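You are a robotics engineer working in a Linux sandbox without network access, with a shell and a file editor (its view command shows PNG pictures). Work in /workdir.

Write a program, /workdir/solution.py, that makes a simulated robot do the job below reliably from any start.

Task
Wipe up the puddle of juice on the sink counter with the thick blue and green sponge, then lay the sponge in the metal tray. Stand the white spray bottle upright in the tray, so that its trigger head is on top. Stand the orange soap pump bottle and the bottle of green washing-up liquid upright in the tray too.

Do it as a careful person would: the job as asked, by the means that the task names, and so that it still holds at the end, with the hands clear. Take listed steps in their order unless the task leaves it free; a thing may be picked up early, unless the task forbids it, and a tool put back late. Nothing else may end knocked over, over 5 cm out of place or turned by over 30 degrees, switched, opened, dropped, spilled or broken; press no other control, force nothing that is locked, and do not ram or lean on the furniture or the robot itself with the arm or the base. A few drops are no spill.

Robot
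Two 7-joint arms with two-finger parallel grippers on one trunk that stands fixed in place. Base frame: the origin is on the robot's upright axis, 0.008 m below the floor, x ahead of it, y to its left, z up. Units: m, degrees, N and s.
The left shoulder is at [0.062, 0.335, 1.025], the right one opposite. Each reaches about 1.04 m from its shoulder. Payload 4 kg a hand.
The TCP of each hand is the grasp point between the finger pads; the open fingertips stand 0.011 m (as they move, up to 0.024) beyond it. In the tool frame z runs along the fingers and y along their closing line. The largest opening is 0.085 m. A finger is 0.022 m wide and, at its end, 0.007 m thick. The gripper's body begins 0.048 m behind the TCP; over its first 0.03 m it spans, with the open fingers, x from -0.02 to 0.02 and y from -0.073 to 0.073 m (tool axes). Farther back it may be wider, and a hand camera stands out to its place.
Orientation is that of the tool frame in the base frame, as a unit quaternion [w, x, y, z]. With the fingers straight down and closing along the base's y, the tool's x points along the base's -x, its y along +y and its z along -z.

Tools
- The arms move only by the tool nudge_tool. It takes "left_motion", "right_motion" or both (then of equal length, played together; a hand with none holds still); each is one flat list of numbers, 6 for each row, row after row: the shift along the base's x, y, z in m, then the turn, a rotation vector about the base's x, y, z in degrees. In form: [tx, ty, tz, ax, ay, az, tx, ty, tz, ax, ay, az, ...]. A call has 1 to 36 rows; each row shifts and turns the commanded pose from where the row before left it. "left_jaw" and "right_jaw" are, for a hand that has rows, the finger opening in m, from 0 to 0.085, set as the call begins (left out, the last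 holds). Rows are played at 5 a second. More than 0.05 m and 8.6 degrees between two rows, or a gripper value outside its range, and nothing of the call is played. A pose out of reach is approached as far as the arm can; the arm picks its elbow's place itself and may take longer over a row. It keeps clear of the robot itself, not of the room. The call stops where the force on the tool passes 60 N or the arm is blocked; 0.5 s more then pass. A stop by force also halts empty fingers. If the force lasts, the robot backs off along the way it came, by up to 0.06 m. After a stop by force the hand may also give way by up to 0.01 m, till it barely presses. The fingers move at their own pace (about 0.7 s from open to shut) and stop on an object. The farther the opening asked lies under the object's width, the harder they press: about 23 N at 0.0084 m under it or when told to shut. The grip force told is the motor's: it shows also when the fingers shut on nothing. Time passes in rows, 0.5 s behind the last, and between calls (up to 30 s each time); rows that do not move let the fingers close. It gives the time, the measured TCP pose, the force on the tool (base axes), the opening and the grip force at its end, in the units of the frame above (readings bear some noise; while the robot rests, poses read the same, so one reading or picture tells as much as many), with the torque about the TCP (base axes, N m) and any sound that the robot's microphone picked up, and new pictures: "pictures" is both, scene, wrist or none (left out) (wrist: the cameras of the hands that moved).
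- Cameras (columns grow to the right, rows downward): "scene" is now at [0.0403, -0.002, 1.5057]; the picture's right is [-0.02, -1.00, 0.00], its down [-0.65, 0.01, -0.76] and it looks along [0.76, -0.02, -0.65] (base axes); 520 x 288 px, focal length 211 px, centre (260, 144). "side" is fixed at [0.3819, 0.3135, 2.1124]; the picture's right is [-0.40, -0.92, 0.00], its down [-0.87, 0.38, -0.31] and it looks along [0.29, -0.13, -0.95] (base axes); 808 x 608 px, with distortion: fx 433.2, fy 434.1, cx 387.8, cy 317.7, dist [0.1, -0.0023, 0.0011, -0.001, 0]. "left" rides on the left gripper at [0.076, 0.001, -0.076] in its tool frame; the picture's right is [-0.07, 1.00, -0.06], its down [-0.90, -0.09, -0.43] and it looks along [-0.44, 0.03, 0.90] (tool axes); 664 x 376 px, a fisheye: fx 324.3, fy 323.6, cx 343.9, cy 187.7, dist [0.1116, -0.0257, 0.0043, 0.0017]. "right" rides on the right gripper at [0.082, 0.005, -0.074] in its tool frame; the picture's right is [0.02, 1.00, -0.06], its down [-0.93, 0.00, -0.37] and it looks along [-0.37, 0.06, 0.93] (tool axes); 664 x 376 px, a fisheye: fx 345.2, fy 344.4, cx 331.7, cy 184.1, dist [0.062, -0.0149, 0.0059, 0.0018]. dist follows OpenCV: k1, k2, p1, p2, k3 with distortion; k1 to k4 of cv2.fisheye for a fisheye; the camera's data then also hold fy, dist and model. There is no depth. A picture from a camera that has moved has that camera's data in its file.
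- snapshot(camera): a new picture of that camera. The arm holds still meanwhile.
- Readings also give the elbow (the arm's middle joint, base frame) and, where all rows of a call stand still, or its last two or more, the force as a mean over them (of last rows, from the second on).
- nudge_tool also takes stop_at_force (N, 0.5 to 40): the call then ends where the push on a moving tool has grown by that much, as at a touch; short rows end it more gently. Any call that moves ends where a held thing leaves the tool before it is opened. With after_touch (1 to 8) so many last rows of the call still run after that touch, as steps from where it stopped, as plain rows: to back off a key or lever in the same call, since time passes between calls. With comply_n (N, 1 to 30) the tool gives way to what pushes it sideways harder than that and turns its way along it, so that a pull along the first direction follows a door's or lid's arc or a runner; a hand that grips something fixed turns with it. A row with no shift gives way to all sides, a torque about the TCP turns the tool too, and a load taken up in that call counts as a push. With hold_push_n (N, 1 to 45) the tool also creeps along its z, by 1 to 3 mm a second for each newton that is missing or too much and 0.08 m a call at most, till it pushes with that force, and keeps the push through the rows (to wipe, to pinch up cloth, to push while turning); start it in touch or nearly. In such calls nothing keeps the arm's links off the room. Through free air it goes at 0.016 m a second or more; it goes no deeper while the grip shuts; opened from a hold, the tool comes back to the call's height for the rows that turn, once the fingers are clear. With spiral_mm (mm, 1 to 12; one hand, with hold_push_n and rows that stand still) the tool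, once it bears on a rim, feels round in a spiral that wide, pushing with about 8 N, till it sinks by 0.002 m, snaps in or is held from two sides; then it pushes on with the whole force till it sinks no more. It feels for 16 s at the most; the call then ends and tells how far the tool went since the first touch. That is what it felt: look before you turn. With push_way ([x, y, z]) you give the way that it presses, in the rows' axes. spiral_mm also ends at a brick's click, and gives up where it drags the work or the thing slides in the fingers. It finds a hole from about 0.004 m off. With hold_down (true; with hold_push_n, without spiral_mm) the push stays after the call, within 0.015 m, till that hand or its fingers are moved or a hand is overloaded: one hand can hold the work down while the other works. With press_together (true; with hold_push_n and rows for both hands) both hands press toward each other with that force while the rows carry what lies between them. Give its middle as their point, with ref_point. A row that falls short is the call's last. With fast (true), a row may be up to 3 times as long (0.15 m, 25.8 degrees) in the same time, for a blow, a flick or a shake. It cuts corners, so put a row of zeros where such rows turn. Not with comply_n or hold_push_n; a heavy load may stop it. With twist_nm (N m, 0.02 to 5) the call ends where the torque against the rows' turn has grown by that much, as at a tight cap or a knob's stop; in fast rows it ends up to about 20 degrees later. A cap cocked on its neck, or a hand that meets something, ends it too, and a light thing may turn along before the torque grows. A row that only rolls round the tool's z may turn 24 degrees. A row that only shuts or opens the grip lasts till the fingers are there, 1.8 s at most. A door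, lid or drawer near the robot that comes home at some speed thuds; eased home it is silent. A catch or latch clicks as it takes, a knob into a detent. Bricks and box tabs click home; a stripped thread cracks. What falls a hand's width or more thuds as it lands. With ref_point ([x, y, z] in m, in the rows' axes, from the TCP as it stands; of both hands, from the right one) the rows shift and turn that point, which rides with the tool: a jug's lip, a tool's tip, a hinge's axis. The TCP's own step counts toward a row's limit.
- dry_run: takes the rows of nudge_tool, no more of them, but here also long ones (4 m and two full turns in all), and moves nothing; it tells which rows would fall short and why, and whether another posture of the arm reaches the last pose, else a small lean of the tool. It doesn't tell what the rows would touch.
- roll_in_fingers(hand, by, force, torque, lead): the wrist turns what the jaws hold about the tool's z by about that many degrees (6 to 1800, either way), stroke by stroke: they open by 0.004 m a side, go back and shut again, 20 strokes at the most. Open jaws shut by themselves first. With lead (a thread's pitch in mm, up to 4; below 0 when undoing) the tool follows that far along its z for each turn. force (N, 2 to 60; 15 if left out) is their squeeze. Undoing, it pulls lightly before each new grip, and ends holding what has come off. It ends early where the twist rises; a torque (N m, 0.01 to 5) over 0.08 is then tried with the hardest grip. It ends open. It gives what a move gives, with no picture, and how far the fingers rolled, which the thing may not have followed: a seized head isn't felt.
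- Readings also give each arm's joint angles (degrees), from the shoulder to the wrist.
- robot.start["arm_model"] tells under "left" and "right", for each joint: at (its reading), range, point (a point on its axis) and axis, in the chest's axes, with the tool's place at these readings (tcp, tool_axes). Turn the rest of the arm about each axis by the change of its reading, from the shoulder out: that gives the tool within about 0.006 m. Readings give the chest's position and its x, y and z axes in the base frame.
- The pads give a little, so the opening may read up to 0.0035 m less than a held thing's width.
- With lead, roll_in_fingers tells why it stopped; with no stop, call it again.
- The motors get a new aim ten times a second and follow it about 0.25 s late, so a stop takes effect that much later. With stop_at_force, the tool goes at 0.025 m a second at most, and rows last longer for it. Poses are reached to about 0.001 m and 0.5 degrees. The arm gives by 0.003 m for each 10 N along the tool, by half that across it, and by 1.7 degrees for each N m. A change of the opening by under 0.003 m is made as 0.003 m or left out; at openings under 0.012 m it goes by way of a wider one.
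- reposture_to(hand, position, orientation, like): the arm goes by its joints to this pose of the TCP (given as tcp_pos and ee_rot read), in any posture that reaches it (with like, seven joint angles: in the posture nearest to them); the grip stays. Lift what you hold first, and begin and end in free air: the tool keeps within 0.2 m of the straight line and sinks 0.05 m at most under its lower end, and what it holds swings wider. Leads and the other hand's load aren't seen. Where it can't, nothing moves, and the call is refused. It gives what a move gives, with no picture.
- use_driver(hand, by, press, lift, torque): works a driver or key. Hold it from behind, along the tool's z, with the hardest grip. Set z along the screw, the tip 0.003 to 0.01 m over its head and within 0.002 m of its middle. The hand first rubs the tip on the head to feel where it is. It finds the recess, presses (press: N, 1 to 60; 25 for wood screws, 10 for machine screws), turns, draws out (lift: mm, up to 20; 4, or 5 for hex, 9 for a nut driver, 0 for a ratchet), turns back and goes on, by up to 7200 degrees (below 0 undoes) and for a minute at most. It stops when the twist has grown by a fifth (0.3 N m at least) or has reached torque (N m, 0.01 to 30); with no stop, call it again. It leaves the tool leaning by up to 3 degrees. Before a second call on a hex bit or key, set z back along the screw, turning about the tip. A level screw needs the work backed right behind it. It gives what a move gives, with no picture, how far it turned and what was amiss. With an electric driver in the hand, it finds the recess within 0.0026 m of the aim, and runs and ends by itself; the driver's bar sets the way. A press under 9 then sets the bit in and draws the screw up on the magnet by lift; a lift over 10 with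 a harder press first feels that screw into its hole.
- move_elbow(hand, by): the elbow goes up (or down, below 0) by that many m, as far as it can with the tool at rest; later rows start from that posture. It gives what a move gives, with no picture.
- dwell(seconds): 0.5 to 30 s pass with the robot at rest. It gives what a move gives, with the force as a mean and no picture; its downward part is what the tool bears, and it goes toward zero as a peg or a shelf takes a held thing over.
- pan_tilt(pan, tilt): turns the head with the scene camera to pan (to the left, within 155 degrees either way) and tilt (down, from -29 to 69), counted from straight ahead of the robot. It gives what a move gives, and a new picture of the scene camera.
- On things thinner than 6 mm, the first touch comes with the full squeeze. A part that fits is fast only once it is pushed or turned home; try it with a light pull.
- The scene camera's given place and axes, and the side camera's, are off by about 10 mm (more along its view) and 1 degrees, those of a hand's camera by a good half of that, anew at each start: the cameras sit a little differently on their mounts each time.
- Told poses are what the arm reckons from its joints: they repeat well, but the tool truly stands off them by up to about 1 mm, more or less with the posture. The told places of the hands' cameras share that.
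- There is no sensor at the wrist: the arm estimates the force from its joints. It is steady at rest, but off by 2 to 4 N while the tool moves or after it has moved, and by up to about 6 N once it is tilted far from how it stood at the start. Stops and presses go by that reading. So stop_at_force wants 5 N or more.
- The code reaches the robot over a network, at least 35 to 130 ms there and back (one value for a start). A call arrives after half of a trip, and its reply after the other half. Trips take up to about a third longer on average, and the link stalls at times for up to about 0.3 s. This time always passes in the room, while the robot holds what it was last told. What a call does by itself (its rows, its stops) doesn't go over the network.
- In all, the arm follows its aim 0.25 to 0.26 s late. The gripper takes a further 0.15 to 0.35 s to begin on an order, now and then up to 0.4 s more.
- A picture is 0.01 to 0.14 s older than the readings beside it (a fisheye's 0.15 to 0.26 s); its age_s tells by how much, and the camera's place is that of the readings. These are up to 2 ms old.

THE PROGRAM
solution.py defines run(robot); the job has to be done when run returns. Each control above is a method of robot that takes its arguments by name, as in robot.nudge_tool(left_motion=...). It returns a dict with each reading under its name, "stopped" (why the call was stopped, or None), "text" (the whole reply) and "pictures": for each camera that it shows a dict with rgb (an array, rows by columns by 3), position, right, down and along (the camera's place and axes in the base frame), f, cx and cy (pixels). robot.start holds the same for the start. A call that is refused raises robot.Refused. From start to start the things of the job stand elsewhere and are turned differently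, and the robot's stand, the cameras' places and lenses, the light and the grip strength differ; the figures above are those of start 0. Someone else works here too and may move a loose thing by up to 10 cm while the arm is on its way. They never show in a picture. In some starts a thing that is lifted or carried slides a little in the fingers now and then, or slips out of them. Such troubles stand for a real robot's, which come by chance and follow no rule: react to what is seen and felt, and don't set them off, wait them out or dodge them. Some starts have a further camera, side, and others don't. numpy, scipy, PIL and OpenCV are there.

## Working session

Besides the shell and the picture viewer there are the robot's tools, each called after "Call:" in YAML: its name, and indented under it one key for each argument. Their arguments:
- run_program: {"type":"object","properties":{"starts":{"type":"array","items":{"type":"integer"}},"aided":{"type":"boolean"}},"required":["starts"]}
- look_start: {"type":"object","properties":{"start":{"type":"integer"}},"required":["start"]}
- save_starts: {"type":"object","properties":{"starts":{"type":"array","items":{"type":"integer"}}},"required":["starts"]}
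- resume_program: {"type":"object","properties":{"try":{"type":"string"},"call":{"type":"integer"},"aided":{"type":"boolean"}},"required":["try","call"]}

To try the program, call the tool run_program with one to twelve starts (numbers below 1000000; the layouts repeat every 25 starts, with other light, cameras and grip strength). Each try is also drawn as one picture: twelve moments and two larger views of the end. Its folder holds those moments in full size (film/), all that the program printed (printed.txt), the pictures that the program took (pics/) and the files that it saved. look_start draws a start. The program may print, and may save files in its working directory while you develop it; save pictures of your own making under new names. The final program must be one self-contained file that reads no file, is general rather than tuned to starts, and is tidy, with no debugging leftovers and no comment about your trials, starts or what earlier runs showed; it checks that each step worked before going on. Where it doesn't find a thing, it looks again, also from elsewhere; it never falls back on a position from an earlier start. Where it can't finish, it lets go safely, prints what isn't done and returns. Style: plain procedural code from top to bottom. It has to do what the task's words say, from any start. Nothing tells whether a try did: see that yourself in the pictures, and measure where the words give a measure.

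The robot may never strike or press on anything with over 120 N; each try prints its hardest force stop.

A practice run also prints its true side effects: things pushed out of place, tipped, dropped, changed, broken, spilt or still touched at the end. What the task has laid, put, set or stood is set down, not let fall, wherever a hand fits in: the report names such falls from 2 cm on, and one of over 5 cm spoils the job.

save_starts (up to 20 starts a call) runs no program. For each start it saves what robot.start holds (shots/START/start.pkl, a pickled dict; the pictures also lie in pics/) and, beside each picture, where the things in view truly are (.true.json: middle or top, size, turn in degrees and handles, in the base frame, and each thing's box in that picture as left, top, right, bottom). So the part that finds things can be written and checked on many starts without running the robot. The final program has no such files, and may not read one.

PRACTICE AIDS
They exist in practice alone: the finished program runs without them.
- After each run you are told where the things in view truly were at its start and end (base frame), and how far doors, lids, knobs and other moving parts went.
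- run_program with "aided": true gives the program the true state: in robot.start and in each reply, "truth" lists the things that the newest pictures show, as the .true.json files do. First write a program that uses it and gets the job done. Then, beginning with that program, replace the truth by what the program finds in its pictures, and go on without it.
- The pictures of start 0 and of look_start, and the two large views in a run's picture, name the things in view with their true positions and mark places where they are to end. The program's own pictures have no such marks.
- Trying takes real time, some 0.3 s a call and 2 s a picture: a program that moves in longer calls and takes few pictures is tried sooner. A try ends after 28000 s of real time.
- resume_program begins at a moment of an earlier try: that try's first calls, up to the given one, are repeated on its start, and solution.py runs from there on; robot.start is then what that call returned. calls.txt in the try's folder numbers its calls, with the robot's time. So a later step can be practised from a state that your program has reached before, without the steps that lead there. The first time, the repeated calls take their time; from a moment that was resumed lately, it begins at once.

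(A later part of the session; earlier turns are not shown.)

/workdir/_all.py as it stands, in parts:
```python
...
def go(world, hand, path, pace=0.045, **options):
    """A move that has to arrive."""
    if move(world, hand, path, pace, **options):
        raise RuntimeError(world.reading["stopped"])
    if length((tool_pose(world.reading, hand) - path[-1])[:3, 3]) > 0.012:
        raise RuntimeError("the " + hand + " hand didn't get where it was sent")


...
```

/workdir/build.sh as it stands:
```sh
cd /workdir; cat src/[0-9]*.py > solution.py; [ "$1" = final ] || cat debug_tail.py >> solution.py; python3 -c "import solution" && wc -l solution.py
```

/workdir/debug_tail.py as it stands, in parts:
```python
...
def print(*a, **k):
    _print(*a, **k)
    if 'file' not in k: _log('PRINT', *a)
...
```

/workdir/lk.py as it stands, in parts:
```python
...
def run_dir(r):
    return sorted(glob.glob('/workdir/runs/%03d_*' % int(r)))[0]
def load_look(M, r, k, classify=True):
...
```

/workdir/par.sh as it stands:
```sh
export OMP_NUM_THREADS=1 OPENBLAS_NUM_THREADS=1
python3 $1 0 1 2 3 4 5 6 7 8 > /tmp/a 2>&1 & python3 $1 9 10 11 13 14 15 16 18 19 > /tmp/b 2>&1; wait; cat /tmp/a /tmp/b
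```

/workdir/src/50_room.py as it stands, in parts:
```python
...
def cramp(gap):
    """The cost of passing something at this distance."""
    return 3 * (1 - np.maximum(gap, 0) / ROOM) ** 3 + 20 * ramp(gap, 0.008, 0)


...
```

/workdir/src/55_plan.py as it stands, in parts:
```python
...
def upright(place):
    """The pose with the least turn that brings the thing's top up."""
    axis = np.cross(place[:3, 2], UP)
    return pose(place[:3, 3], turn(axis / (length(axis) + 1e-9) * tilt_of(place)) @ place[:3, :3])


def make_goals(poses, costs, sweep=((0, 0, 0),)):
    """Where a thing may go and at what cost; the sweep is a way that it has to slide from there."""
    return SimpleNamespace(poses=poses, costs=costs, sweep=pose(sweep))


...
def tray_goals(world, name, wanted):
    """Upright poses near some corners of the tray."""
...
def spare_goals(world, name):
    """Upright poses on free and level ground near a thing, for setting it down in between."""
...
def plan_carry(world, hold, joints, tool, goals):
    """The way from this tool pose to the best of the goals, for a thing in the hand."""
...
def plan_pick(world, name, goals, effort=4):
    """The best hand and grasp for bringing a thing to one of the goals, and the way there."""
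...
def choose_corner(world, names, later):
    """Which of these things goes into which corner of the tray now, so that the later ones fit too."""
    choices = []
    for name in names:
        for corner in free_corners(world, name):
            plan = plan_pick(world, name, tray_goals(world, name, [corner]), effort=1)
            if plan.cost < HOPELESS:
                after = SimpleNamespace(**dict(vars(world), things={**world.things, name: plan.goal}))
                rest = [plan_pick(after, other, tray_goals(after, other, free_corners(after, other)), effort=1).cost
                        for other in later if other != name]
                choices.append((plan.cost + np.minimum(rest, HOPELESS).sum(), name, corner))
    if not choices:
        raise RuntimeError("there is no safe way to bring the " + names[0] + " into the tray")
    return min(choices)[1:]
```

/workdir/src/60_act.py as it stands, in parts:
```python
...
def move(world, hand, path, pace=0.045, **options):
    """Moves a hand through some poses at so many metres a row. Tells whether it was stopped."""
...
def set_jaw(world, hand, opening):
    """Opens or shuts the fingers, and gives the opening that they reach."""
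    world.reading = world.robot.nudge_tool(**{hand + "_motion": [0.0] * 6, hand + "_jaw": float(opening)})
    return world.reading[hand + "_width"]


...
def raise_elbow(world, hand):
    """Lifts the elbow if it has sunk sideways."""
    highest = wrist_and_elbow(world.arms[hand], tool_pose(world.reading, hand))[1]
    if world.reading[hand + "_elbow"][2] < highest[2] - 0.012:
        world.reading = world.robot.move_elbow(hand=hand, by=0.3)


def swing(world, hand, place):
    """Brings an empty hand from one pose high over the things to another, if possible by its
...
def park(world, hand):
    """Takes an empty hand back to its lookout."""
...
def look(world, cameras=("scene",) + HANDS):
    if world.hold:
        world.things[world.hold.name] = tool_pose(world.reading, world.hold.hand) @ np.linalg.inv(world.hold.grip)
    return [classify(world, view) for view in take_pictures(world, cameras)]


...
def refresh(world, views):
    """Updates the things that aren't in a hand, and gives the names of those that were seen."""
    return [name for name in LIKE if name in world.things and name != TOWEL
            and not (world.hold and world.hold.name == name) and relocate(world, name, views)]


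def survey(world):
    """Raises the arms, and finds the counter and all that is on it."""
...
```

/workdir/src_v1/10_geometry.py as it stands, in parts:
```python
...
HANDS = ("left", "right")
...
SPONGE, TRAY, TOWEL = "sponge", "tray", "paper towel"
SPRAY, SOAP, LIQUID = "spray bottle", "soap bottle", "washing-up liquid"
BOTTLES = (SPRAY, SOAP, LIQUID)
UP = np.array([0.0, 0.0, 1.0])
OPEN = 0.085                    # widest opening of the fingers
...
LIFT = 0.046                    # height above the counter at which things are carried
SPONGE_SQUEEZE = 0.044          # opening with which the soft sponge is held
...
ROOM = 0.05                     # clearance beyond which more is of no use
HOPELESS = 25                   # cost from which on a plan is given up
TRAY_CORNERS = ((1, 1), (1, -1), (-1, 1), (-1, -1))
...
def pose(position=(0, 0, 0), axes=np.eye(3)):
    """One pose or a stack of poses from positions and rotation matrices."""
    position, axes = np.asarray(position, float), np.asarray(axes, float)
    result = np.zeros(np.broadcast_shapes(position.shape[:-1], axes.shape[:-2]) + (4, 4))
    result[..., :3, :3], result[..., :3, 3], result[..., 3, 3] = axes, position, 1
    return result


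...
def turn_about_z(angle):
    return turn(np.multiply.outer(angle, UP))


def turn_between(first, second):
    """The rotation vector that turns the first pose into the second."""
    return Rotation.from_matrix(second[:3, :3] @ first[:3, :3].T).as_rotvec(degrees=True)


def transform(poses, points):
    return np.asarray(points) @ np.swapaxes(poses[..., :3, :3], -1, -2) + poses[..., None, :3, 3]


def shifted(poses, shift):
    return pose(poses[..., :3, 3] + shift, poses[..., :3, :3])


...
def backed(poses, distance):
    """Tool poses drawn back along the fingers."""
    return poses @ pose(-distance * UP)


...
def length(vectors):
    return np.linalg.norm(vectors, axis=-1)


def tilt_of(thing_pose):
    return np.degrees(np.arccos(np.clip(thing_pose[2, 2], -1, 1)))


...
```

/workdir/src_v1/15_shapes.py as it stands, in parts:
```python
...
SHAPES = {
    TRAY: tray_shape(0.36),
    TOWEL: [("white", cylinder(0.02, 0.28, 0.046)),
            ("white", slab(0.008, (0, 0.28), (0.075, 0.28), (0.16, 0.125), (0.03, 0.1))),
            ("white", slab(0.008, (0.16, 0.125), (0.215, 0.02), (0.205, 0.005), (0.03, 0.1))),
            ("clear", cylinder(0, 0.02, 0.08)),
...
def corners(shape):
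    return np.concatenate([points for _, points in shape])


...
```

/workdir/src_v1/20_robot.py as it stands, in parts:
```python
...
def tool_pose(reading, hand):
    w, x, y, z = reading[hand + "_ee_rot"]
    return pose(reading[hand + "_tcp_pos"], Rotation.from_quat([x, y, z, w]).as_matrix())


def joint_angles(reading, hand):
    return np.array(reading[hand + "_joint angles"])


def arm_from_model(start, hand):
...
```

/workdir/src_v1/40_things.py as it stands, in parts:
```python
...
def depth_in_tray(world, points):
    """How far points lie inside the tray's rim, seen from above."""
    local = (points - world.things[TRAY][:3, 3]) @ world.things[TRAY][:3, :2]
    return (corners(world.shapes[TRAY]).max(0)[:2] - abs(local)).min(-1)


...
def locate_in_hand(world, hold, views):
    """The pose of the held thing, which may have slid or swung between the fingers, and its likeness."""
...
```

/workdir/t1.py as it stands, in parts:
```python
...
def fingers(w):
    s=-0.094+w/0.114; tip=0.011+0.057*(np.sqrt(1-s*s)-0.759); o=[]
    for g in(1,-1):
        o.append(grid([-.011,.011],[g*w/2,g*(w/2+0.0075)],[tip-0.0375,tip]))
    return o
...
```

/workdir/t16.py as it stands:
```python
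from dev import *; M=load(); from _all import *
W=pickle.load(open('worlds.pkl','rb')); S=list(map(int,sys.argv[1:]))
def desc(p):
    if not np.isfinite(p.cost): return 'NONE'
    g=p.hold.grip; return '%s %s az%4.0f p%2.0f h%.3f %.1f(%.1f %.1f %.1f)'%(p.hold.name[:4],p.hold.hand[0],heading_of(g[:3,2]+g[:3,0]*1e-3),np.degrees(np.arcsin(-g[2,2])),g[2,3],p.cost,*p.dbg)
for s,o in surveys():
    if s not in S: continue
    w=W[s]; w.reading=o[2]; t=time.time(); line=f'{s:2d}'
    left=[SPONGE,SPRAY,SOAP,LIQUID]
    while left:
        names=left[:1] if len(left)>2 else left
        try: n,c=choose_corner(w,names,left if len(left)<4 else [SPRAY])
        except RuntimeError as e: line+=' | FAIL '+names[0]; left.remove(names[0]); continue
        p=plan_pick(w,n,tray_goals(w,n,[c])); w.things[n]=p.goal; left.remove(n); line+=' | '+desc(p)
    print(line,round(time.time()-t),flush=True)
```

```bash
cd /workdir && cat > src/70_job.py <<'EOF'


# ---------------------------------------------------------------- handling a thing

def pick(world, name, goals):
    """Takes a thing with a grasp that suits the goals, and looks at it twice more on the way in."""
    plan, before = plan_pick(world, name, goals), world.things[name]
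    if plan.cost > HOPELESS:
        raise RuntimeError("there is no safe way to take the " + name)
    hand = plan.hold.hand
    swing(world, hand, plan.route[0])
    go(world, hand, plan.route, **{hand + "_jaw": plan.opening})
    for far, near in ((0.08, 0.05), (0.04, 0.02)):
        if name not in refresh(world, look(world)):
            raise RuntimeError("the " + name + " isn't where it was")
        place = world.things[name]
        if name in (SOAP, LIQUID) and tilt_of(place) < 10:
            place = pose(place[:3, 3], before[:3, :3])
        if length((place - before)[:3, 3]) > 0.018 or length(turn_between(before, place)) > 20:
            raise RuntimeError("the " + name + " has been moved")
        arrival = place @ np.linalg.inv(before) @ plan.arrival
        go(world, hand, [backed(arrival, far), backed(arrival, near)], 0.015)
    move(world, hand, [arrival], 0.005, stop_at_force=12)
    if length((tool_pose(world.reading, hand) - arrival)[:3, 3]) > 0.008:
        raise RuntimeError("the fingers didn't get around the " + name)
    width = set_jaw(world, hand, SPONGE_SQUEEZE if name == SPONGE else 0)
    if not (grips(world, hand) and 0.018 < width < plan.hold.width + 0.015):
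        raise RuntimeError("the fingers didn't close on the " + name + " as they should")
    world.hold = plan.hold


def grips(world, hand):
    """Whether the fingers press on something."""
    return world.reading[hand + "_width"] > 0.004 and world.reading[hand + "_grip_force"] > 1.5


def inspect_hold(world):
    """Checks that the thing is still in the hand and how it sits there, and updates the others.
    Gives the pictures."""
    hold = world.hold
    if not grips(world, hold.hand):
        raise RuntimeError("the " + hold.name + " slipped out of the fingers")
    views = look(world)
    place, quality = locate_in_hand(world, hold, views)
    if quality > 0.3:
        world.things[hold.name], hold.grip = place, np.linalg.inv(place) @ tool_pose(world.reading, hold.hand)
    refresh(world, views)
    return views


def carry(world, goals):
    """Brings the held thing over one of the goals, and gives that goal. It is looked at before
    it crosses the tray's rim and when it is there."""
    hold = world.hold
    for leg in range(6):
        raise_elbow(world, hold.hand)
        now = tool_pose(world.reading, hold.hand)
        plan = plan_carry(world, hold, joint_angles(world.reading, hold.hand), now, goals())
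        if plan.cost > HOPELESS:
            raise RuntimeError("there is no safe way to carry the " + hold.name)
        path = plan.path
        if leg == 0:
            points = transform(path @ np.linalg.inv(hold.grip), corners(SHAPES[hold.name]))
            lifted = points[..., 2].min(1) > world.height + LIFT - 0.003
            rim_ahead = np.r_[(depth_in_tray(world, points) > -0.015).any(1)[1:], True]
            path = path[:np.argmax(lifted & rim_ahead) + 1]
        for stretch in np.array_split(path, len(path) // 7 + 1):
            raise_elbow(world, hold.hand)
            go(world, hold.hand, stretch, 0.025)
        if leg and length((plan.path[-1] - now)[:3, 3]) < 0.03:
            break
        inspect_hold(world)
    return plan.goal


def touch_down(world, goal):
    """Lowers the held thing onto the surface under it."""
    hold = world.hold
    for force in (6, 10):
        touched = move(world, hold.hand, [shifted(goal @ hold.grip, -0.02 * UP)], 0.004, stop_at_force=force)
        if (tool_pose(world.reading, hold.hand) - goal @ hold.grip)[2, 3] < 0.01:
            break
    if not touched:
        raise RuntimeError("the " + hold.name + " didn't touch down")


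def release(world, hand):
    """Opens the fingers and draws them away."""
    world.hold = None
    set_jaw(world, hand, min(world.reading[hand + "_width"] + 0.034, OPEN))
    move(world, hand, [backed(tool_pose(world.reading, hand), 0.085)], 0.02)


def set_down(world, goals):
    """Brings the held thing to one of the goals, and lets go once it rests there upright."""
    name, hand = world.hold.name, world.hold.hand
    for _ in range(3):
        goal = carry(world, goals)
        touch_down(world, goal)
        inspect_hold(world)
        place = world.things[name]
        gap = transform(place, corners(SHAPES[name]))[:, 2].min() - goal[2, 3]
        if tilt_of(place) < (25 if name == SPONGE else 6) and gap < 0.012:
            release(world, hand)
            return
    raise RuntimeError("the " + name + " doesn't come to rest")


def let_go(world):
    """After trouble: sets down what is held, and frees the fingers."""
    if world.hold and grips(world, world.hold.hand):
        hand = world.hold.hand
        try:
            inspect_hold(world)
            goals = spare_goals(world, world.hold.name)
            set_down(world, lambda: goals)
        except (RuntimeError, world.robot.Refused):
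            move(world, hand, [shifted(tool_pose(world.reading, hand), -2 * LIFT * UP)], 0.004, stop_at_force=8)
    for hand in HANDS:
        if grips(world, hand) or world.hold and world.hold.hand == hand:
            release(world, hand)


# ---------------------------------------------------------------- the steps of the job

def put_in_tray(world, name, corner):
    """Takes a thing, unless it is in the hand already, and sets it down upright in the tray."""
    def goals():
        result = tray_goals(world, name, TRAY_CORNERS)
        result.costs += 1.5 * np.resize([corner not in (None, other) for other in TRAY_CORNERS], len(result.costs))
        return result

    if not world.hold:
        pick(world, name, goals())
    set_down(world, goals)


def wipe(world):
    """Takes the sponge, sets it down beside the puddle and presses it to and fro across it."""
    middle = world.puddle.mean(0)
    end = length(world.puddle - middle).max()
    lane = max(end - 0.025, 0.01)
    strokes = np.array([(0, -end - 0.045, 0), (0, end, 0), (lane, end, 0), (lane, -end, 0), (-lane, -end, 0),
                        (-lane, end, 0), (0, end, 0), (0, -end, 0)])
    sweep = strokes - strokes[0]

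    def goals():
        poses = pose(middle, turn_about_z(np.arange(0, 360, 15))) @ pose(strokes[0])
        on_tray = depth_in_tray(world, transform(poses[:, None] @ pose(sweep), corners(SHAPES[SPONGE])))
        return make_goals(poses, cramp(np.minimum(-on_tray.max((1, 2)), ROOM)), sweep)

    pick(world, SPONGE, goals())
    goal, hand = carry(world, goals), world.hold.hand
    above = tool_pose(world.reading, hand)
    look(world)
    touch_down(world, goal)
    if move(world, hand, shifted(tool_pose(world.reading, hand), sweep @ goal[:3, :3].T), 0.02,
            hold_push_n=8, push_way=[0, 0, -1]):
        raise RuntimeError(world.reading["stopped"])
    go(world, hand, [shifted(tool_pose(world.reading, hand), 0.03 * UP), above], 0.025)
    inspect_hold(world)
    world.puddle = None


def in_tray(world, name):
    place = world.things[name]
    return (depth_in_tray(world, transform(place, SHAPES[name][0][1])).min() > -0.004
            and (name == SPONGE or tilt_of(place) < 10))


def run(robot):
    start = robot.start
    world = SimpleNamespace(robot=robot, reading=start, facing=start["head pan, tilt"][0], hold=None,
                            arms={hand: arm_from_model(start, hand) for hand in HANDS}, things={}, shapes=dict(SHAPES),
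                            mounts={camera: np.eye(4) for camera in ("scene",) + HANDS}, casts={})
    survey(world)
    for _ in range(9):
        left = [name for name in (SPONGE,) + BOTTLES if not in_tray(world, name)]
        if not left:
            break
        try:
            if world.puddle is not None:
                wipe(world)
                put_in_tray(world, SPONGE, None)
            else:
                put_in_tray(world, *choose_corner(world, left[:1] if left[0] in (SPONGE, SPRAY) else left, left))
        except (RuntimeError, robot.Refused) as trouble:
            print("Trouble:", trouble)
            let_go(world)
        for hand in HANDS:
            park(world, hand)
        refresh(world, look(world))
EOF
python3 - <<'EOF'
p='/workdir/src/55_plan.py'; s=open(p).read()
s=s.replace("choices.append((plan.cost + np.minimum(rest, HOPELESS).sum(), name, corner))","choices.append((plan.cost + np.minimum(rest, HOPELESS).sum() + names.index(name), name, corner))")
open(p,'w').write(s)
EOF
bash build.sh; bash par.sh t16.py 2>&1 | cut -c1-250
```

```text
1431 solution.py
 0 | spon l az   0 p70 h0.032 1.9(0.2 0.4 1.3) | spra r az -45 p 8 h0.197 2.2(0.9 0.5 0.8) | soap l az -82 p32 h0.134 2.2(0.1 0.4 1.6) | wash l az -45 p22 h0.193 1.3(0.1 0.4 0.8) 22
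 1 | spon r az   0 p60 h0.031 1.7(0.1 0.5 1.2) | spra r az 180 p60 h0.259 2.1(1.1 0.3 0.6) | soap r az-112 p45 h0.136 2.3(0.2 0.4 1.7) | wash r az-150 p22 h0.193 1.8(0.6 0.4 0.8) 5
 2 | spon l az   0 p70 h0.032 1.6(0.2 0.4 1.1) | spra l az 180 p40 h0.259 1.5(0.3 0.3 0.9) | soap r az 128 p20 h0.133 1.3(0.1 0.4 0.7) | wash l az -45 p12 h0.192 1.2(0.2 0.4 0.5) 8
 3 | spon l az   0 p80 h0.032 2.2(0.5 0.4 1.3) | spra r az   0 p50 h0.258 1.3(0.3 0.2 0.8) | soap l az  23 p12 h0.132 1.6(0.4 0.5 0.7) | wash l az -60 p50 h0.196 1.0(0.0 0.3 0.7) 4
 4 | spon l az 180 p60 h0.031 2.4(0.9 0.5 1.0) | spra r az 180 p50 h0.258 1.1(0.2 0.2 0.6) | soap l az-127 p32 h0.134 1.0(0.1 0.4 0.5) | wash l az -90 p22 h0.193 1.6(0.1 0.4 1.1) 6
 5 | spon l az 180 p70 h0.032 2.4(0.5 0.4 1.5) | spra r az   0 p50 h0.258 1.0(0.0 0.2 0.7) | soap l az 173 p20 h0.133 1.2(0.1 0.5 0.5) | wash l az -75 p50 h0.196 1.0(0.0 0.3 0.6) 5
 6 | spon r az 180 p60 h0.031 2.2(0.3 0.5 1.4) | spra r az  45 p 8 h0.197 2.7(1.0 0.4 1.3) | soap r az  38 p12 h0.132 1.9(0.6 0.5 0.8) | wash r az  15 p12 h0.192 1.8(0.4 0.5 0.9) 13
 7 | spon l az   0 p70 h0.032 2.1(0.6 0.4 1.1) | spra l az 180 p10 h0.255 2.2(0.9 0.5 0.8) | soap r az-112 p12 h0.132 2.5(1.3 0.6 0.6) | wash l az  15 p22 h0.193 1.3(0.1 0.4 0.7) 14
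 8 | spon l az   0 p80 h0.032 1.7(0.4 0.4 0.9) | spra r az -30 p 8 h0.198 2.0(0.6 0.7 0.7) | soap r az -82 p20 h0.133 1.8(0.3 0.5 1.0) | wash l az -45 p22 h0.193 1.2(0.1 0.4 0.7) 12
 9 | spon l az   0 p60 h0.031 1.9(0.1 0.4 1.3) | spra l az  45 p 8 h0.197 2.2(0.5 0.5 1.3) | soap l az 113 p12 h0.132 1.5(0.4 0.5 0.6) | wash l az -90 p50 h0.196 1.0(0.0 0.3 0.7) 7
10 | spon l az 180 p70 h0.032 3.1(1.1 0.5 1.5) | spra r az 180 p50 h0.258 1.4(0.4 0.3 0.7) | soap l az -82 p12 h0.132 2.3(0.5 0.5 1.3) | wash l az -15 p35 h0.195 1.3(0.1 0.3 0.9) 10
11 | spon l az   0 p60 h0.031 2.4(1.0 0.5 0.9) | spra r az   0 p60 h0.259 1.9(0.6 0.3 1.0) | soap r az  68 p12 h0.132 2.7(0.6 0.9 1.2) | wash r az -30 p35 h0.195 1.1(0.1 0.3 0.7) 13
13 | spon l az   0 p60 h0.031 2.2(0.2 0.4 1.5) | spra r az 180 p50 h0.258 1.1(0.2 0.2 0.7) | soap l az-157 p32 h0.134 1.6(0.1 0.5 0.9) | wash l az  30 p35 h0.195 1.1(0.1 0.3 0.8) 7
14 | spon l az 180 p70 h0.032 2.3(0.4 0.4 1.6) | spra r az   0 p50 h0.258 1.9(0.6 0.3 1.0) | soap r az 143 p20 h0.133 1.6(0.3 0.5 0.9) | wash l az -30 p35 h0.195 1.4(0.1 0.3 1.0) 10
15 | spon l az   0 p60 h0.031 2.0(0.1 0.4 1.5) | spra r az   0 p50 h0.258 0.8(0.0 0.2 0.6) | soap r az  23 p12 h0.132 2.3(0.5 0.5 1.3) | wash l az -15 p35 h0.195 1.1(0.1 0.3 0.7) 8
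16 | spon l az 180 p70 h0.032 2.2(0.4 0.4 1.5) | spra r az 180 p20 h0.257 1.7(0.6 0.4 0.7) | soap l az -22 p12 h0.132 1.5(0.4 0.5 0.6) | wash l az  30 p35 h0.195 1.3(0.2 0.4 0.7) 6
18 | spon l az 180 p80 h0.032 2.0(0.4 0.4 1.2) | spra r az 180 p30 h0.258 1.3(0.3 0.3 0.7) | soap l az -52 p32 h0.134 2.0(0.8 0.4 0.8) | wash l az-135 p35 h0.195 1.3(0.1 0.3 0.9) 6
19 | spon l az   0 p60 h0.031 1.6(0.1 0.5 1.0) | spra r az 180 p50 h0.258 3.2(1.5 0.3 1.4) | soap l az -22 p20 h0.133 1.6(0.4 0.4 0.8) | wash l az-165 p22 h0.193 1.2(0.1 0.4 0.6) 13
```

Call:
run_program:
  starts: [1,6,7,8,9,10,11,12]
  aided: true

```text
start 1: the program ran to its end; ended at 232 s after 163 calls; force stops 0; side effects: none; picture: runs/012_start1/film.png
truly, at the start (base frame, m): sponge middle [0.74, 0.042, 0.929]; baking tray middle [0.494, -0.377, 0.924], turned 128.0 degrees; spray bottle middle [0.231, -0.588, 1.046], turned -8.0 degrees; hand soap bottle middle [0.811, -0.472, 0.981], turned 99.0 degrees; washing-up liquid bottle middle [0.824, -0.611, 1.013], turned -90.0 degrees; spray bottle trigger middle [0.195, -0.583, 1.137], turned to -0.0 degrees (shut 0.0, open 20.0)
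truly, at the end (base frame, m): sponge middle [0.465, -0.277, 0.932]; baking tray middle [0.494, -0.377, 0.924], turned 128.0 degrees; spray bottle middle [0.504, -0.491, 1.051], turned -10.0 degrees; hand soap bottle middle [0.377, -0.335, 0.985], turned 77.0 degrees; washing-up liquid bottle middle [0.606, -0.422, 1.017], turned -101.0 degrees; spray bottle trigger middle [0.468, -0.485, 1.141], turned to -0.0 degrees (shut 0.0, open 20.0)
truly, parts that move: spray bottle trigger turns from 0 (shut) to 20 (open) degrees: -0 at the start, -0 to -0 on the way, -0 at the end; hand soap pump slides from 0 (shut) to 12 (open) mm: -0 at the start, -0 to -0 on the way, -0 at the end; hanging paper towel turns from 0 (shut) to 50 (open) degrees: -0 at the start, -0 to -0 on the way, -0 at the end

start 6: the program ran to its end; ended at 235 s after 164 calls; force stops 0; side effects: none; picture: runs/012_start6/film.png
truly, at the start (base frame, m): sponge middle [0.581, 0.293, 0.935]; baking tray middle [0.625, -0.213, 0.931], turned 146.0 degrees; spray bottle middle [0.486, -0.85, 1.054], turned 30.0 degrees; hand soap bottle middle [0.879, -0.391, 0.988], turned -3.0 degrees; washing-up liquid bottle middle [0.963, -0.061, 1.021], turned -18.0 degrees
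truly, at the end (base frame, m): sponge middle [0.577, -0.13, 0.94]; baking tray middle [0.625, -0.213, 0.931], turned 146.0 degrees; spray bottle middle [0.682, -0.316, 1.058], turned 85.0 degrees; hand soap bottle middle [0.529, -0.235, 0.993], turned 21.0 degrees; washing-up liquid bottle middle [0.75, -0.213, 1.025], turned -50.0 degrees
truly, parts that move: spray bottle trigger turns from 0 (shut) to 20 (open) degrees: -0 at the start, -0 to -0 on the way, -0 at the end; hand soap pump slides from 0 (shut) to 12 (open) mm: -0 at the start, -0 to -0 on the way, -0 at the end; hanging paper towel turns from 0 (shut) to 50 (open) degrees: -0 at the start, -0 to -0 on the way, -0 at the end

start 7: the program ran to its end; ended at 385 s after 271 calls; force stops 0; side effects: dish soap tipped; dish soap was dropped, not set down; picture: runs/012_start7/film.png
truly, at the start (base frame, m): sponge middle [0.524, 0.368, 0.929]; baking tray middle [0.647, -0.087, 0.925], turned 55.0 degrees; spray bottle middle [0.675, -0.419, 1.047], turned -69.0 degrees; hand soap bottle middle [0.985, -0.147, 0.981], turned 88.0 degrees; washing-up liquid bottle middle [0.952, 0.301, 1.014], turned 158.0 degrees; spray bottle trigger middle [0.662, -0.385, 1.137], turned to -0.0 degrees (shut 0.0, open 20.0)
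truly, at the end (base frame, m): sponge middle [0.539, -0.142, 0.933]; baking tray middle [0.647, -0.087, 0.925], turned 55.0 degrees; spray bottle middle [0.759, -0.026, 1.051], turned -66.0 degrees; hand soap bottle middle [0.633, -0.237, 0.986], turned 124.0 degrees; washing-up liquid bottle middle [1.008, 0.421, 0.946], turned 158.0 degrees
truly, parts that move: spray bottle trigger turns from 0 (shut) to 20 (open) degrees: -0 at the start, -0 to -0 on the way, -0 at the end; hanging paper towel turns from 0 (shut) to 50 (open) degrees: -0 at the start, -0 to -0 on the way, -0 at the end; hand soap pump slides from 0 (shut) to 12 (open) mm: -0 at the start, -0 to -0 on the way, -0 at the end
Trouble: stopped in row 6 (left hand): the arm was blocked; the commanded pose is now the measured one
Trouble: the left hand didn't get where it was sent
Trouble: stopped in row 5 (left hand): the held thing left the tool; the commanded pose is now the measured one
Trouble: stopped in row 5 (left hand): the held thing left the tool; the commanded pose is now the measured one
Trouble: stopped in row 6 (left hand): the held thing left the tool; the commanded pose is now the measured one
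Trouble: the washing-up liquid isn't where it was

start 8: the program ran to its end; ended at 219 s after 161 calls; force stops 0; side effects: none; picture: runs/012_start8/film.png
truly, at the start (base frame, m): sponge middle [0.488, 0.48, 0.944]; baking tray middle [0.644, 0.116, 0.94], turned -179.0 degrees; spray bottle middle [0.65, -0.225, 1.062], turned -99.0 degrees; hand soap bottle middle [0.935, -0.008, 0.996], turned 123.0 degrees; washing-up liquid bottle middle [0.927, 0.347, 1.029], turned 54.0 degrees; spray bottle trigger middle [0.656, -0.189, 1.153], turned to -0.0 degrees (shut 0.0, open 20.0)
truly, at the end (base frame, m): sponge middle [0.534, 0.166, 0.948]; baking tray middle [0.644, 0.116, 0.94], turned -179.0 degrees; spray bottle middle [0.77, 0.062, 1.066], turned -88.0 degrees; hand soap bottle middle [0.523, 0.026, 1.001], turned 159.0 degrees; washing-up liquid bottle middle [0.755, 0.195, 1.033], turned 18.0 degrees
truly, parts that move: spray bottle trigger turns from 0 (shut) to 20 (open) degrees: -0 at the start, -0 to -0 on the way, -0 at the end; hanging paper towel turns from 0 (shut) to 50 (open) degrees: -0 at the start, -0 to -0 on the way, -0 at the end; hand soap pump slides from 0 (shut) to 12 (open) mm: -0 at the start, -0 to -0 on the way, -0 at the end

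start 9: the program ran to its end; ended at 239 s after 162 calls; force stops 0; side effects: none; picture: runs/012_start9/film.png
truly, at the start (base frame, m): sponge middle [0.758, 0.562, 0.936]; baking tray middle [0.622, -0.048, 0.933], turned 30.0 degrees; spray bottle middle [0.723, -0.358, 1.055], turned 84.0 degrees; hand soap bottle middle [0.951, -0.061, 0.989], turned -138.0 degrees; washing-up liquid bottle middle [0.797, 0.383, 1.022], turned -82.0 degrees
truly, at the end (base frame, m): sponge middle [0.498, -0.065, 0.941]; baking tray middle [0.622, -0.048, 0.933], turned 30.0 degrees; spray bottle middle [0.643, -0.136, 1.06], turned 38.0 degrees; hand soap bottle middle [0.771, -0.064, 0.993], turned -175.0 degrees; washing-up liquid bottle middle [0.704, 0.077, 1.026], turned -74.0 degrees
truly, parts that move: spray bottle trigger turns from 0 (shut) to 20 (open) degrees: -0 at the start, -0 to -0 on the way, -0 at the end; swivel spout turns from -74 (shut) to 0 (open) degrees: 0 at the start, 0 to 0 on the way, 0 at the end; hand soap pump slides from 0 (shut) to 12 (open) mm: -0 at the start, -0 to -0 on the way, -0 at the end; hanging paper towel turns from 0 (shut) to 50 (open) degrees: -0 at the start, -0 to -0 on the way, -0 at the end

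start 10: the program ran to its end; ended at 226 s after 166 calls; force stops 0; side effects: none; picture: runs/012_start10/film.png
truly, at the start (base frame, m): sponge middle [0.791, 0.451, 0.933]; baking tray middle [0.654, -0.088, 0.93], turned 74.0 degrees; spray bottle middle [0.517, -0.479, 1.051], turned -56.0 degrees; hand soap bottle middle [1.004, 0.084, 0.985], turned 76.0 degrees; washing-up liquid bottle middle [0.845, 0.303, 1.018], turned 20.0 degrees; spray bottle trigger middle [0.496, -0.449, 1.142], turned to -0.0 degrees (shut 0.0, open 20.0)
truly, at the end (base frame, m): sponge middle [0.563, -0.162, 0.937]; baking tray middle [0.654, -0.088, 0.93], turned 74.0 degrees; spray bottle middle [0.687, -0.231, 1.056], turned 30.0 degrees; hand soap bottle middle [0.776, 0.012, 0.99], turned 69.0 degrees; washing-up liquid bottle middle [0.609, 0.055, 1.023], turned 26.0 degrees
truly, parts that move: spray bottle trigger turns from 0 (shut) to 20 (open) degrees: -0 at the start, -0 to -0 on the way, -0 at the end; hand soap pump slides from 0 (shut) to 12 (open) mm: -0 at the start, -0 to -0 on the way, -0 at the end; hanging paper towel turns from 0 (shut) to 50 (open) degrees: -0 at the start, -0 to -0 on the way, -0 at the end

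start 11: the program ran to its end; ended at 233 s after 163 calls; force stops 0; side effects: none; picture: runs/012_start11/film.png
truly, at the start (base frame, m): sponge middle [0.763, -0.019, 0.932]; baking tray middle [0.514, -0.372, 0.929], turned -47.0 degrees; spray bottle middle [0.246, -0.663, 1.05], turned 154.0 degrees; hand soap bottle middle [0.641, -0.816, 0.984], turned -95.0 degrees; washing-up liquid bottle middle [0.845, -0.512, 1.017], turned -153.0 degrees; spray bottle trigger middle [0.279, -0.679, 1.141], turned to -0.0 degrees (shut 0.0, open 20.0)
truly, at the end (base frame, m): sponge middle [0.476, -0.249, 0.937]; baking tray middle [0.514, -0.372, 0.929], turned -47.0 degrees; spray bottle middle [0.406, -0.381, 1.055], turned 161.0 degrees; hand soap bottle middle [0.532, -0.535, 0.989], turned -34.0 degrees; washing-up liquid bottle middle [0.655, -0.427, 1.021], turned -115.0 degrees
truly, parts that move: spray bottle trigger turns from 0 (shut) to 20 (open) degrees: -0 at the start, -0 to -0 on the way, -0 at the end; hanging paper towel turns from 0 (shut) to 50 (open) degrees: -0 at the start, -0 to -0 on the way, -0 at the end; hand soap pump slides from 0 (shut) to 12 (open) mm: -0 at the start, -0 to -0 on the way, -0 at the end

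start 12: the program ran to its end; ended at 375 s after 267 calls; force stops 0; side effects: none; picture: runs/012_start12/film.png
truly, at the start (base frame, m): sponge middle [0.602, 0.441, 0.941]; baking tray middle [0.679, -0.156, 0.937], turned 89.0 degrees; spray bottle middle [0.574, -0.48, 1.06], turned 77.0 degrees; hand soap bottle middle [0.928, -0.084, 0.994], turned -135.0 degrees; washing-up liquid bottle middle [0.832, 0.293, 1.026], turned 105.0 degrees; spray bottle trigger middle [0.566, -0.515, 1.15], turned to -0.0 degrees (shut 0.0, open 20.0)
truly, at the end (base frame, m): sponge middle [0.619, -0.069, 0.945]; baking tray middle [0.679, -0.156, 0.937], turned 89.0 degrees; spray bottle middle [0.639, -0.463, 1.06], turned 76.0 degrees; hand soap bottle middle [0.928, -0.084, 0.994], turned -135.0 degrees; washing-up liquid bottle middle [0.832, 0.293, 1.026], turned 105.0 degrees; spray bottle trigger middle [0.63, -0.499, 1.15], turned to -0.0 degrees (shut 0.0, open 20.0)
truly, parts that move: spray bottle trigger turns from 0 (shut) to 20 (open) degrees: -0 at the start, -0 to -0 on the way, -0 at the end; hand soap pump slides from 0 (shut) to 12 (open) mm: -0 at the start, -0 to -0 on the way, -0 at the end; hanging paper towel turns from 0 (shut) to 50 (open) degrees: -0 at the start, -0 to -0 on the way, -0 at the end
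Trouble: stopped in row 8 (left hand): the arm was blocked; the commanded pose is now the measured one
Trouble: stopped in row 6 (left hand): the arm was blocked; the commanded pose is now the measured one
Trouble: stopped in row 6 (left hand): the arm was blocked; the commanded pose is now the measured one
Trouble: stopped in row 6 (left hand): the arm was blocked; the commanded pose is now the measured one
Trouble: stopped in row 4 (left hand): the arm was blocked; the commanded pose is now the measured one
Trouble: stopped in row 4 (left hand): the arm was blocked; the commanded pose is now the measured one
Trouble: stopped in row 4 (left hand): the arm was blocked; the commanded pose is now the measured one
Trouble: stopped in row 4 (left hand): the arm was blocked; the commanded pose is now the measured one
```

```bash
cd /workdir; L() { grep -v "reloc \|LOOK" runs/$1/log.txt | awk -v a=$2 -v b=$3 '$1>a && $1<b' | sed "s/; the commanded pose.*got//; s/ | before.*//; s/, approached as far as the arm can//" | cut -c1-${4:-250}; }; declare -f L > fn.sh; grep -n "PICK\|PRINT" runs/012_start7/log.txt | cut -c1-120; grep -B4 -A1 "PRINT" runs/012_start7/log.txt | grep -v "reloc\|LOOK" | sed "s/ | before.*//; s/, approached as far as the arm can//" | cut -c1-330; echo; grep "PICK\|PRINT\|T:spra" runs/012_start12/log.txt | cut -c1-200 | head -8;  grep -B2 -m2 "PRINT" runs/012_start12/log.txt | cut -c1-400
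```

```text
18:  25.6 PICK sponge left az 0 pitch 80 h 0.032 skew 0 cost 1.1
89:  90.1 PICK spray bottle left az 180 pitch 10 h 0.255 skew 0 cost 2.2
110: 112.9 PRINT Trouble: stopped in row 6 (left hand): the arm was blocked; the commanded pose is now the measured one
130: 128.9 PICK spray bottle left az 180 pitch 10 h 0.255 skew 0 cost 1.6
160: 160.7 PRINT Trouble: the left hand didn't get where it was sent
202: 186.0 PICK spray bottle left az 180 pitch 20 h 0.257 skew 0 cost 1.8
222: 205.4 PRINT Trouble: stopped in row 5 (left hand): the held thing left the tool; the commanded pose is now the meas
233: 215.1 PICK spray bottle left az 180 pitch 10 h 0.255 skew 0 cost 1.7
254: 239.3 PRINT Trouble: stopped in row 5 (left hand): the held thing left the tool; the commanded pose is now the meas
265: 248.9 PICK spray bottle left az 180 pitch 20 h 0.257 skew 0 cost 1.6
318: 294.9 PICK soap bottle right az -67 pitch 20 h 0.133 skew 0 cost 1.5
372: 342.5 PICK washing-up liquid left az 15 pitch 22 h 0.193 skew 0 cost 1.5
392: 359.3 PRINT Trouble: stopped in row 6 (left hand): the held thing left the tool; the commanded pose is now the meas
405: 368.9 PICK washing-up liquid left az 15 pitch 22 h 0.193 skew 0 cost 1.5
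416: 377.2 PRINT Trouble: the washing-up liquid isn't where it was
 106.6 #72 nudge l 6 {'stop_at_force': 12} [0.6697, -0.4044, 1.1663] F [-2.2, -0.9, -7.5] w 0.0701 0.1 q [33, 61, -33, 35, -34, 18, 65]   
 108.4 #73 nudge l 1 {'left_jaw': 0.0} [0.6701, -0.4049, 1.1669] F [-1.1, -2.6, -6.7] w 0.024 43.3 q [34, 61, -32, 34, -34, 19, 64]   
 110.6 #74 move_ l 0 {'by': 0.3} [0.6706, -0.4045, 1.1666] F [0.3, 1.0, -6.0] w 0.024 44.2 q [41, 58, -3, 35, -72, 26, 78]  [('left hand out of reach', 'row 1')] 
 112.9 #75 nudge l 6  [0.6706, -0.3749, 1.1679] F [-1.0, 0.0, -11.1] w 0.024 43.9 q [37, 57, -3, 35, -69, 34, 76] row 6 (left hand): the arm was blocked; the commanded pose is now the measured one [('stops so far', 1)]  T:spra [0.671, -0.39, 1.047] y-73.0 t1
 112.9 PRINT Trouble: stopped in row 6 (left hand): the arm was blocked; the commanded pose is now the measured one
--
 156.7 #105 move_ l 0 {'by': 0.3} [0.6495, -0.3798, 1.1985] F [-0.3, -0.2, -14.4] w 0.024 43.7 q [35, 51, -28, 49, -1, 5, 23]  [('left hand out of reach', 'row 1'), ('stops so far', 2)]  T:spra [0.655, -0.39, 1.079] y-60.0 t1
 158.7 #106 move_ l 0 {'by': 0.3} [0.6515, -0.3825, 1.1798] F [-1.7, -0.7, -13.8] w 0.024 43.5 q [38, 51, -21, 49, -35, 5, 52]  [('left hand out of reach', 'row 1'), ('stops so far', 2)]  T:spra [0.655, -0.392, 1.061] y-60.0 t2
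 160.7 #107 nudge l 7  [0.6422, -0.301, 1.247] F [-0.1, 2.1, -14.3] w 0.024 43.8 q [16, 50, -46, 52, -39, 23, 75]  [('stops so far', 2)]  T:spra [0.648, -0.318, 1.129] y-75.0 t2
 160.7 PRINT Trouble: the left hand didn't get where it was sent
 160.7 #108 snap  T:spra [0.645, -0.318, 1.129] y-75.0 t2
--
 200.2 #141 nudge l 4  [0.5953, -0.3683, 1.1774] F [-0.2, 0.4, -6.7] w 0.0703 0.0 q [32, 49, -28, 48, -29, 25, 55]  [('stops so far', 2)] 
 202.0 #142 nudge l 6 {'stop_at_force': 12} [0.6016, -0.3867, 1.1703] F [1.0, -0.1, -8.1] w 0.0703 0.0 q [34, 52, -26, 43, -28, 27, 53]  [('stops so far', 2)] 
 203.6 #143 nudge l 1 {'left_jaw': 0.0} [0.6015, -0.3866, 1.1707] F [0.4, 0.2, -8.1] w 0.024 43.7 q [34, 52, -26, 43, -28, 27, 53]  [('stops so far', 2)] 
 205.4 #144 nudge l 6  [0.6083, -0.3556, 1.2143] F [-0.9, 0.0, -7.1] w 0.0 33.8 q [32, 49, -25, 41, -28, 34, 51] row 5 (left hand): the held thing left the tool; the commanded pose is now the measured one [('stops so far', 2)]  T:spra [0.603, -0.396, 1.047] y-74.0 t0
 205.4 PRINT Trouble: stopped in row 5 (left hand): the held thing left the tool; the commanded pose is now the measured one
 206.8 #145 nudge l 1 {'left_jaw': 0.034} [0.6078, -0.356, 1.2143] F [-0.9, -0.5, -7.4] w 0.0341 0.0 q [32, 49, -25, 41, -28, 34, 51]  [('stops so far', 2)] 
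--
 232.6 #162 nudge l 6 {'stop_at_force': 12} [0.5967, -0.3793, 1.1687] F [0.5, 0.6, -5.9] w 0.0701 0.1 q [25, 55, -45, 56, -49, 12, 88]  [('stops so far', 2)] 
 235.0 #163 nudge l 1 {'left_jaw': 0.0} [0.596, -0.3798, 1.1688] F [0.8, 1.5, -5.9] w 0.024 44.3 q [25, 55, -45, 56, -49, 12, 88]  [('stops so far', 2)] 
 237.5 #164 move_ l 0 {'by': 0.3} [0.5958, -0.38, 1.1684] F [1.0, -0.6, -6.9] w 0.024 43.8 q [39, 48, -6, 57, -92, 29, 104]  [('left hand out of reach', 'row 1'), ('stops so far', 2)] 
 239.3 #165 nudge l 6  [0.6037, -0.3471, 1.214] F [-0.8, 0.4, -7.4] w 0.0 32.2 q [36, 46, -4, 53, -83, 38, 92] row 5 (left hand): the held thing left the tool; the commanded pose is now the measured one [('stops so far', 2)]  T:spra [0.596, -0.391, 1.047] y-75.0 t0
 239.3 PRINT Trouble: stopped in row 5 (left hand): the held thing left the tool; the commanded pose is now the measured one
 240.4 #166 nudge l 1 {'left_jaw': 0.034} [0.6035, -0.3473, 1.2142] F [-1.4, -1.1, -7.2] w 0.0341 0.0 q [36, 46, -3, 53, -83, 38, 92]  [('stops so far', 2)] 
--
 354.0 #251 nudge l 4  [0.93, 0.3038, 1.1117] F [-0.9, 0.7, -0.5] w 0.0756 0.0 q [0, 43, -2, 66, -5, 2, 7]  [('stops so far', 2)] 
 355.8 #252 nudge l 6 {'stop_at_force': 12} [0.9486, 0.3023, 1.1038] F [-2.1, 1.6, 0.8] w 0.0756 0.0 q [0, 46, -2, 61, -5, 4, 7]  [('stops so far', 2)] 
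 357.4 #253 nudge l 1 {'left_jaw': 0.0} [0.9484, 0.3021, 1.1039] F [-2.2, 1.2, 0.9] w 0.0307 43.8 q [0, 46, -2, 61, -5, 4, 7]  [('stops so far', 2)] 
 359.3 #254 nudge l 10  [0.904, 0.2869, 1.1501] F [-0.4, -0.1, 0.6] w 0.0 33.0 q [2, 37, 0, 69, -5, 5, 5] row 6 (left hand): the held thing left the tool; the commanded pose is now the measured one [('heard', 'thud'), ('stops so far', 2)]  T:wash [1.008, 0.421, 0.946] y158.0 t90
 359.3 PRINT Trouble: stopped in row 6 (left hand): the held thing left the tool; the commanded pose is now the measured one
 360.7 #255 nudge l 1 {'left_jaw': 0.034} [0.904, 0.2873, 1.1497] F [0.1, -0.2, 0.1] w 0.0341 0.0 q [2, 37, 0, 69, -5, 5, 5]  [('stops so far', 2)] 
--
 377.2   find  washin at [0.964, 0.371, 1.012] yaw 68 tilt 0 ERR [-44, -50, 66] dyaw -90 truetilt 90 q 0.33
 377.2   find {'upset': True} washin at [1.018, 0.354, 0.937] yaw 60 tilt 90 ERR [10, -67, -9] dyaw 82 truetilt 90 q 0.17
 377.2 PRINT Trouble: the washing-up liquid isn't where it was
 381.6 #267 nudge l 12  [0.5553, 0.3634, 1.4268] F [0.7, 1.3, 0.6] w 0.0756 0.0 q [-1, 4, 2, 45, 0, 85, 0]  [('stops so far', 2)] 

  25.5 PICK sponge left az 0 pitch 60 h 0.031 skew 0 cost 0.9
  87.7 PICK spray bottle left az 45 pitch 8 h 0.197 skew 0 cost 1.6
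 105.8 #73 nudge l 8  [0.623, -0.4129, 1.1221] F [0.1, 3.1, -6.2] w 0.0297 29.7 q [43, 53, -15, 56, 20, -8, -8] row 8 (left hand): the arm was blocked; the commanded pose is now the measured one [('st
 105.8 PRINT Trouble: stopped in row 8 (left hand): the arm was blocked; the commanded pose is now the measured one
 108.6 #77 nudge l 6  [0.6214, -0.4536, 1.1229] F [0.9, 2.3, -5.6] w 0.0297 30.3 q [47, 58, -16, 44, 21, 0, -7] row 6 (left hand): the arm was blocked; the commanded pose is now the measured one [('st
 111.7 #79 nudge l 1 {'left_jaw': 0.0637} [0.6218, -0.4515, 1.1233] F [1.6, 2.9, -0.4] w 0.064 0.1 q [46, 58, -16, 44, 21, 0, -7]  [('stops so far', 2)]  T:spra [0.615, -0.455, 1.06] y77.0 t1
 120.7 PICK spray bottle left az 45 pitch 8 h 0.197 skew 0 cost 1.5
 138.8 #98 nudge l 6  [0.6172, -0.4175, 1.1221] F [1.6, 2.0, -1.5] w 0.0297 29.6 q [44, 53, -16, 56, 5, -7, 7] row 6 (left hand): the arm was blocked; the commanded pose is now the measured one [('sto
 103.2 #72 nudge l 1 {'left_jaw': 0.0} [0.5712, -0.4723, 1.1214] F [1.0, 2.7, -0.9] w 0.0297 29.4 q [60, 55, 6, 53, 7, -10, -12]   
 105.8 #73 nudge l 8  [0.623, -0.4129, 1.1221] F [0.1, 3.1, -6.2] w 0.0297 29.7 q [43, 53, -15, 56, 20, -8, -8] row 8 (left hand): the arm was blocked; the commanded pose is now the measured one [('stops so far', 1)]  T:spra [0.624, -0.42, 1.06] y76.0 t2
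 105.8 PRINT Trouble: stopped in row 8 (left hand): the arm was blocked; the commanded pose is now the measured one
--
 136.5 #97 nudge l 1 {'left_jaw': 0.0} [0.615, -0.447, 1.1216] F [0.7, 1.9, -1.9] w 0.0297 30.3 q [48, 56, -12, 51, 3, -9, 6]  [('stops so far', 2)] 
 138.8 #98 nudge l 6  [0.6172, -0.4175, 1.1221] F [1.6, 2.0, -1.5] w 0.0297 29.6 q [44, 53, -16, 56, 5, -7, 7] row 6 (left hand): the arm was blocked; the commanded pose is now the measured one [('stops so far', 3)]  T:spra [0.618, -0.423, 1.06] y77.0 t1
 138.8 PRINT Trouble: stopped in row 6 (left hand): the arm was blocked; the commanded pose is now the measured one
```

```bash
cd /workdir && sed -i "s|return sorted(glob.glob('/workdir/runs/%03d_\*' % int(r)))\[0\]|return sorted(glob.glob('/workdir/runs/%03d_start%s' % (int(str(r).split(':')[0]), (str(r) + ':*').split(':')[1])))[0]|" lk.py && sed -n '393,404p' runs/012_start7/log.txt | cut -c1-200; python3 lk.py 12:7 39 40
```

```text
 360.7 #255 nudge l 1 {'left_jaw': 0.034} [0.904, 0.2873, 1.1497] F [0.1, -0.2, 0.1] w 0.0341 0.0 q [2, 37, 0, 69, -5, 5, 5]  [('stops so far', 2)] 
 362.5 #256 nudge l 6  [0.8253, 0.2913, 1.1817] F [-0.7, 0.3, 0.0] w 0.0341 0.1 q [1, 25, -1, 83, -5, 2, 5]  [('stops so far', 2)] 
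 365.4 #257 nudge l 11  [0.5548, 0.3057, 1.4277] F [0.4, 0.4, -1.2] w 0.0341 0.1 q [6, 4, 4, 45, -1, 85, 0]  [('stops so far', 2)] 
 368.9 #258 repos l 0  [0.4035, 0.4355, 1.4449] F [-1.1, -2.1, -2.0] w 0.0341 0.0 q [-8, -6, 42, 59, -48, 100, 54]  [('stops so far', 2)] 
 368.9 LOOK 43 
 368.9   reloc True soap b at [0.632, -0.237, 0.985] yaw 125 tilt 0 ERR [-1, 0, -1] dyaw 1 truetilt 0
 368.9   reloc True spray  at [0.759, -0.024, 1.052] yaw 115 tilt 0 ERR [0, 2, 1] dyaw 1 truetilt 0
 368.9   reloc True sponge at [0.538, -0.142, 0.933] yaw -79 tilt 2 ERR [-1, 0, 0]
 368.9   find  washin at [0.941, 0.38, 1.012] yaw -96 tilt 0 ERR [-67, -41, 66] dyaw -74 truetilt 90 q 0.28
 368.9   find {'upset': True} washin at [1.015, 0.334, 0.937] yaw 30 tilt 90 ERR [7, -87, -9] dyaw 52 truetilt 90 q 0.19
 368.9   reloc False washin at [0.956, 0.302, 1.012] yaw -25 tilt 0 ERR [-52, -119, 66] dyaw -2 truetilt 90
 368.9   reloc True tray at [0.644, -0.088, 0.923] yaw 55 tilt 0 ERR [-3, -1, -2] dyaw 0 truetilt 0
```

```bash
cd /workdir && python3 lk.py 12:7 42 43 44
```

```text
(no output)
```

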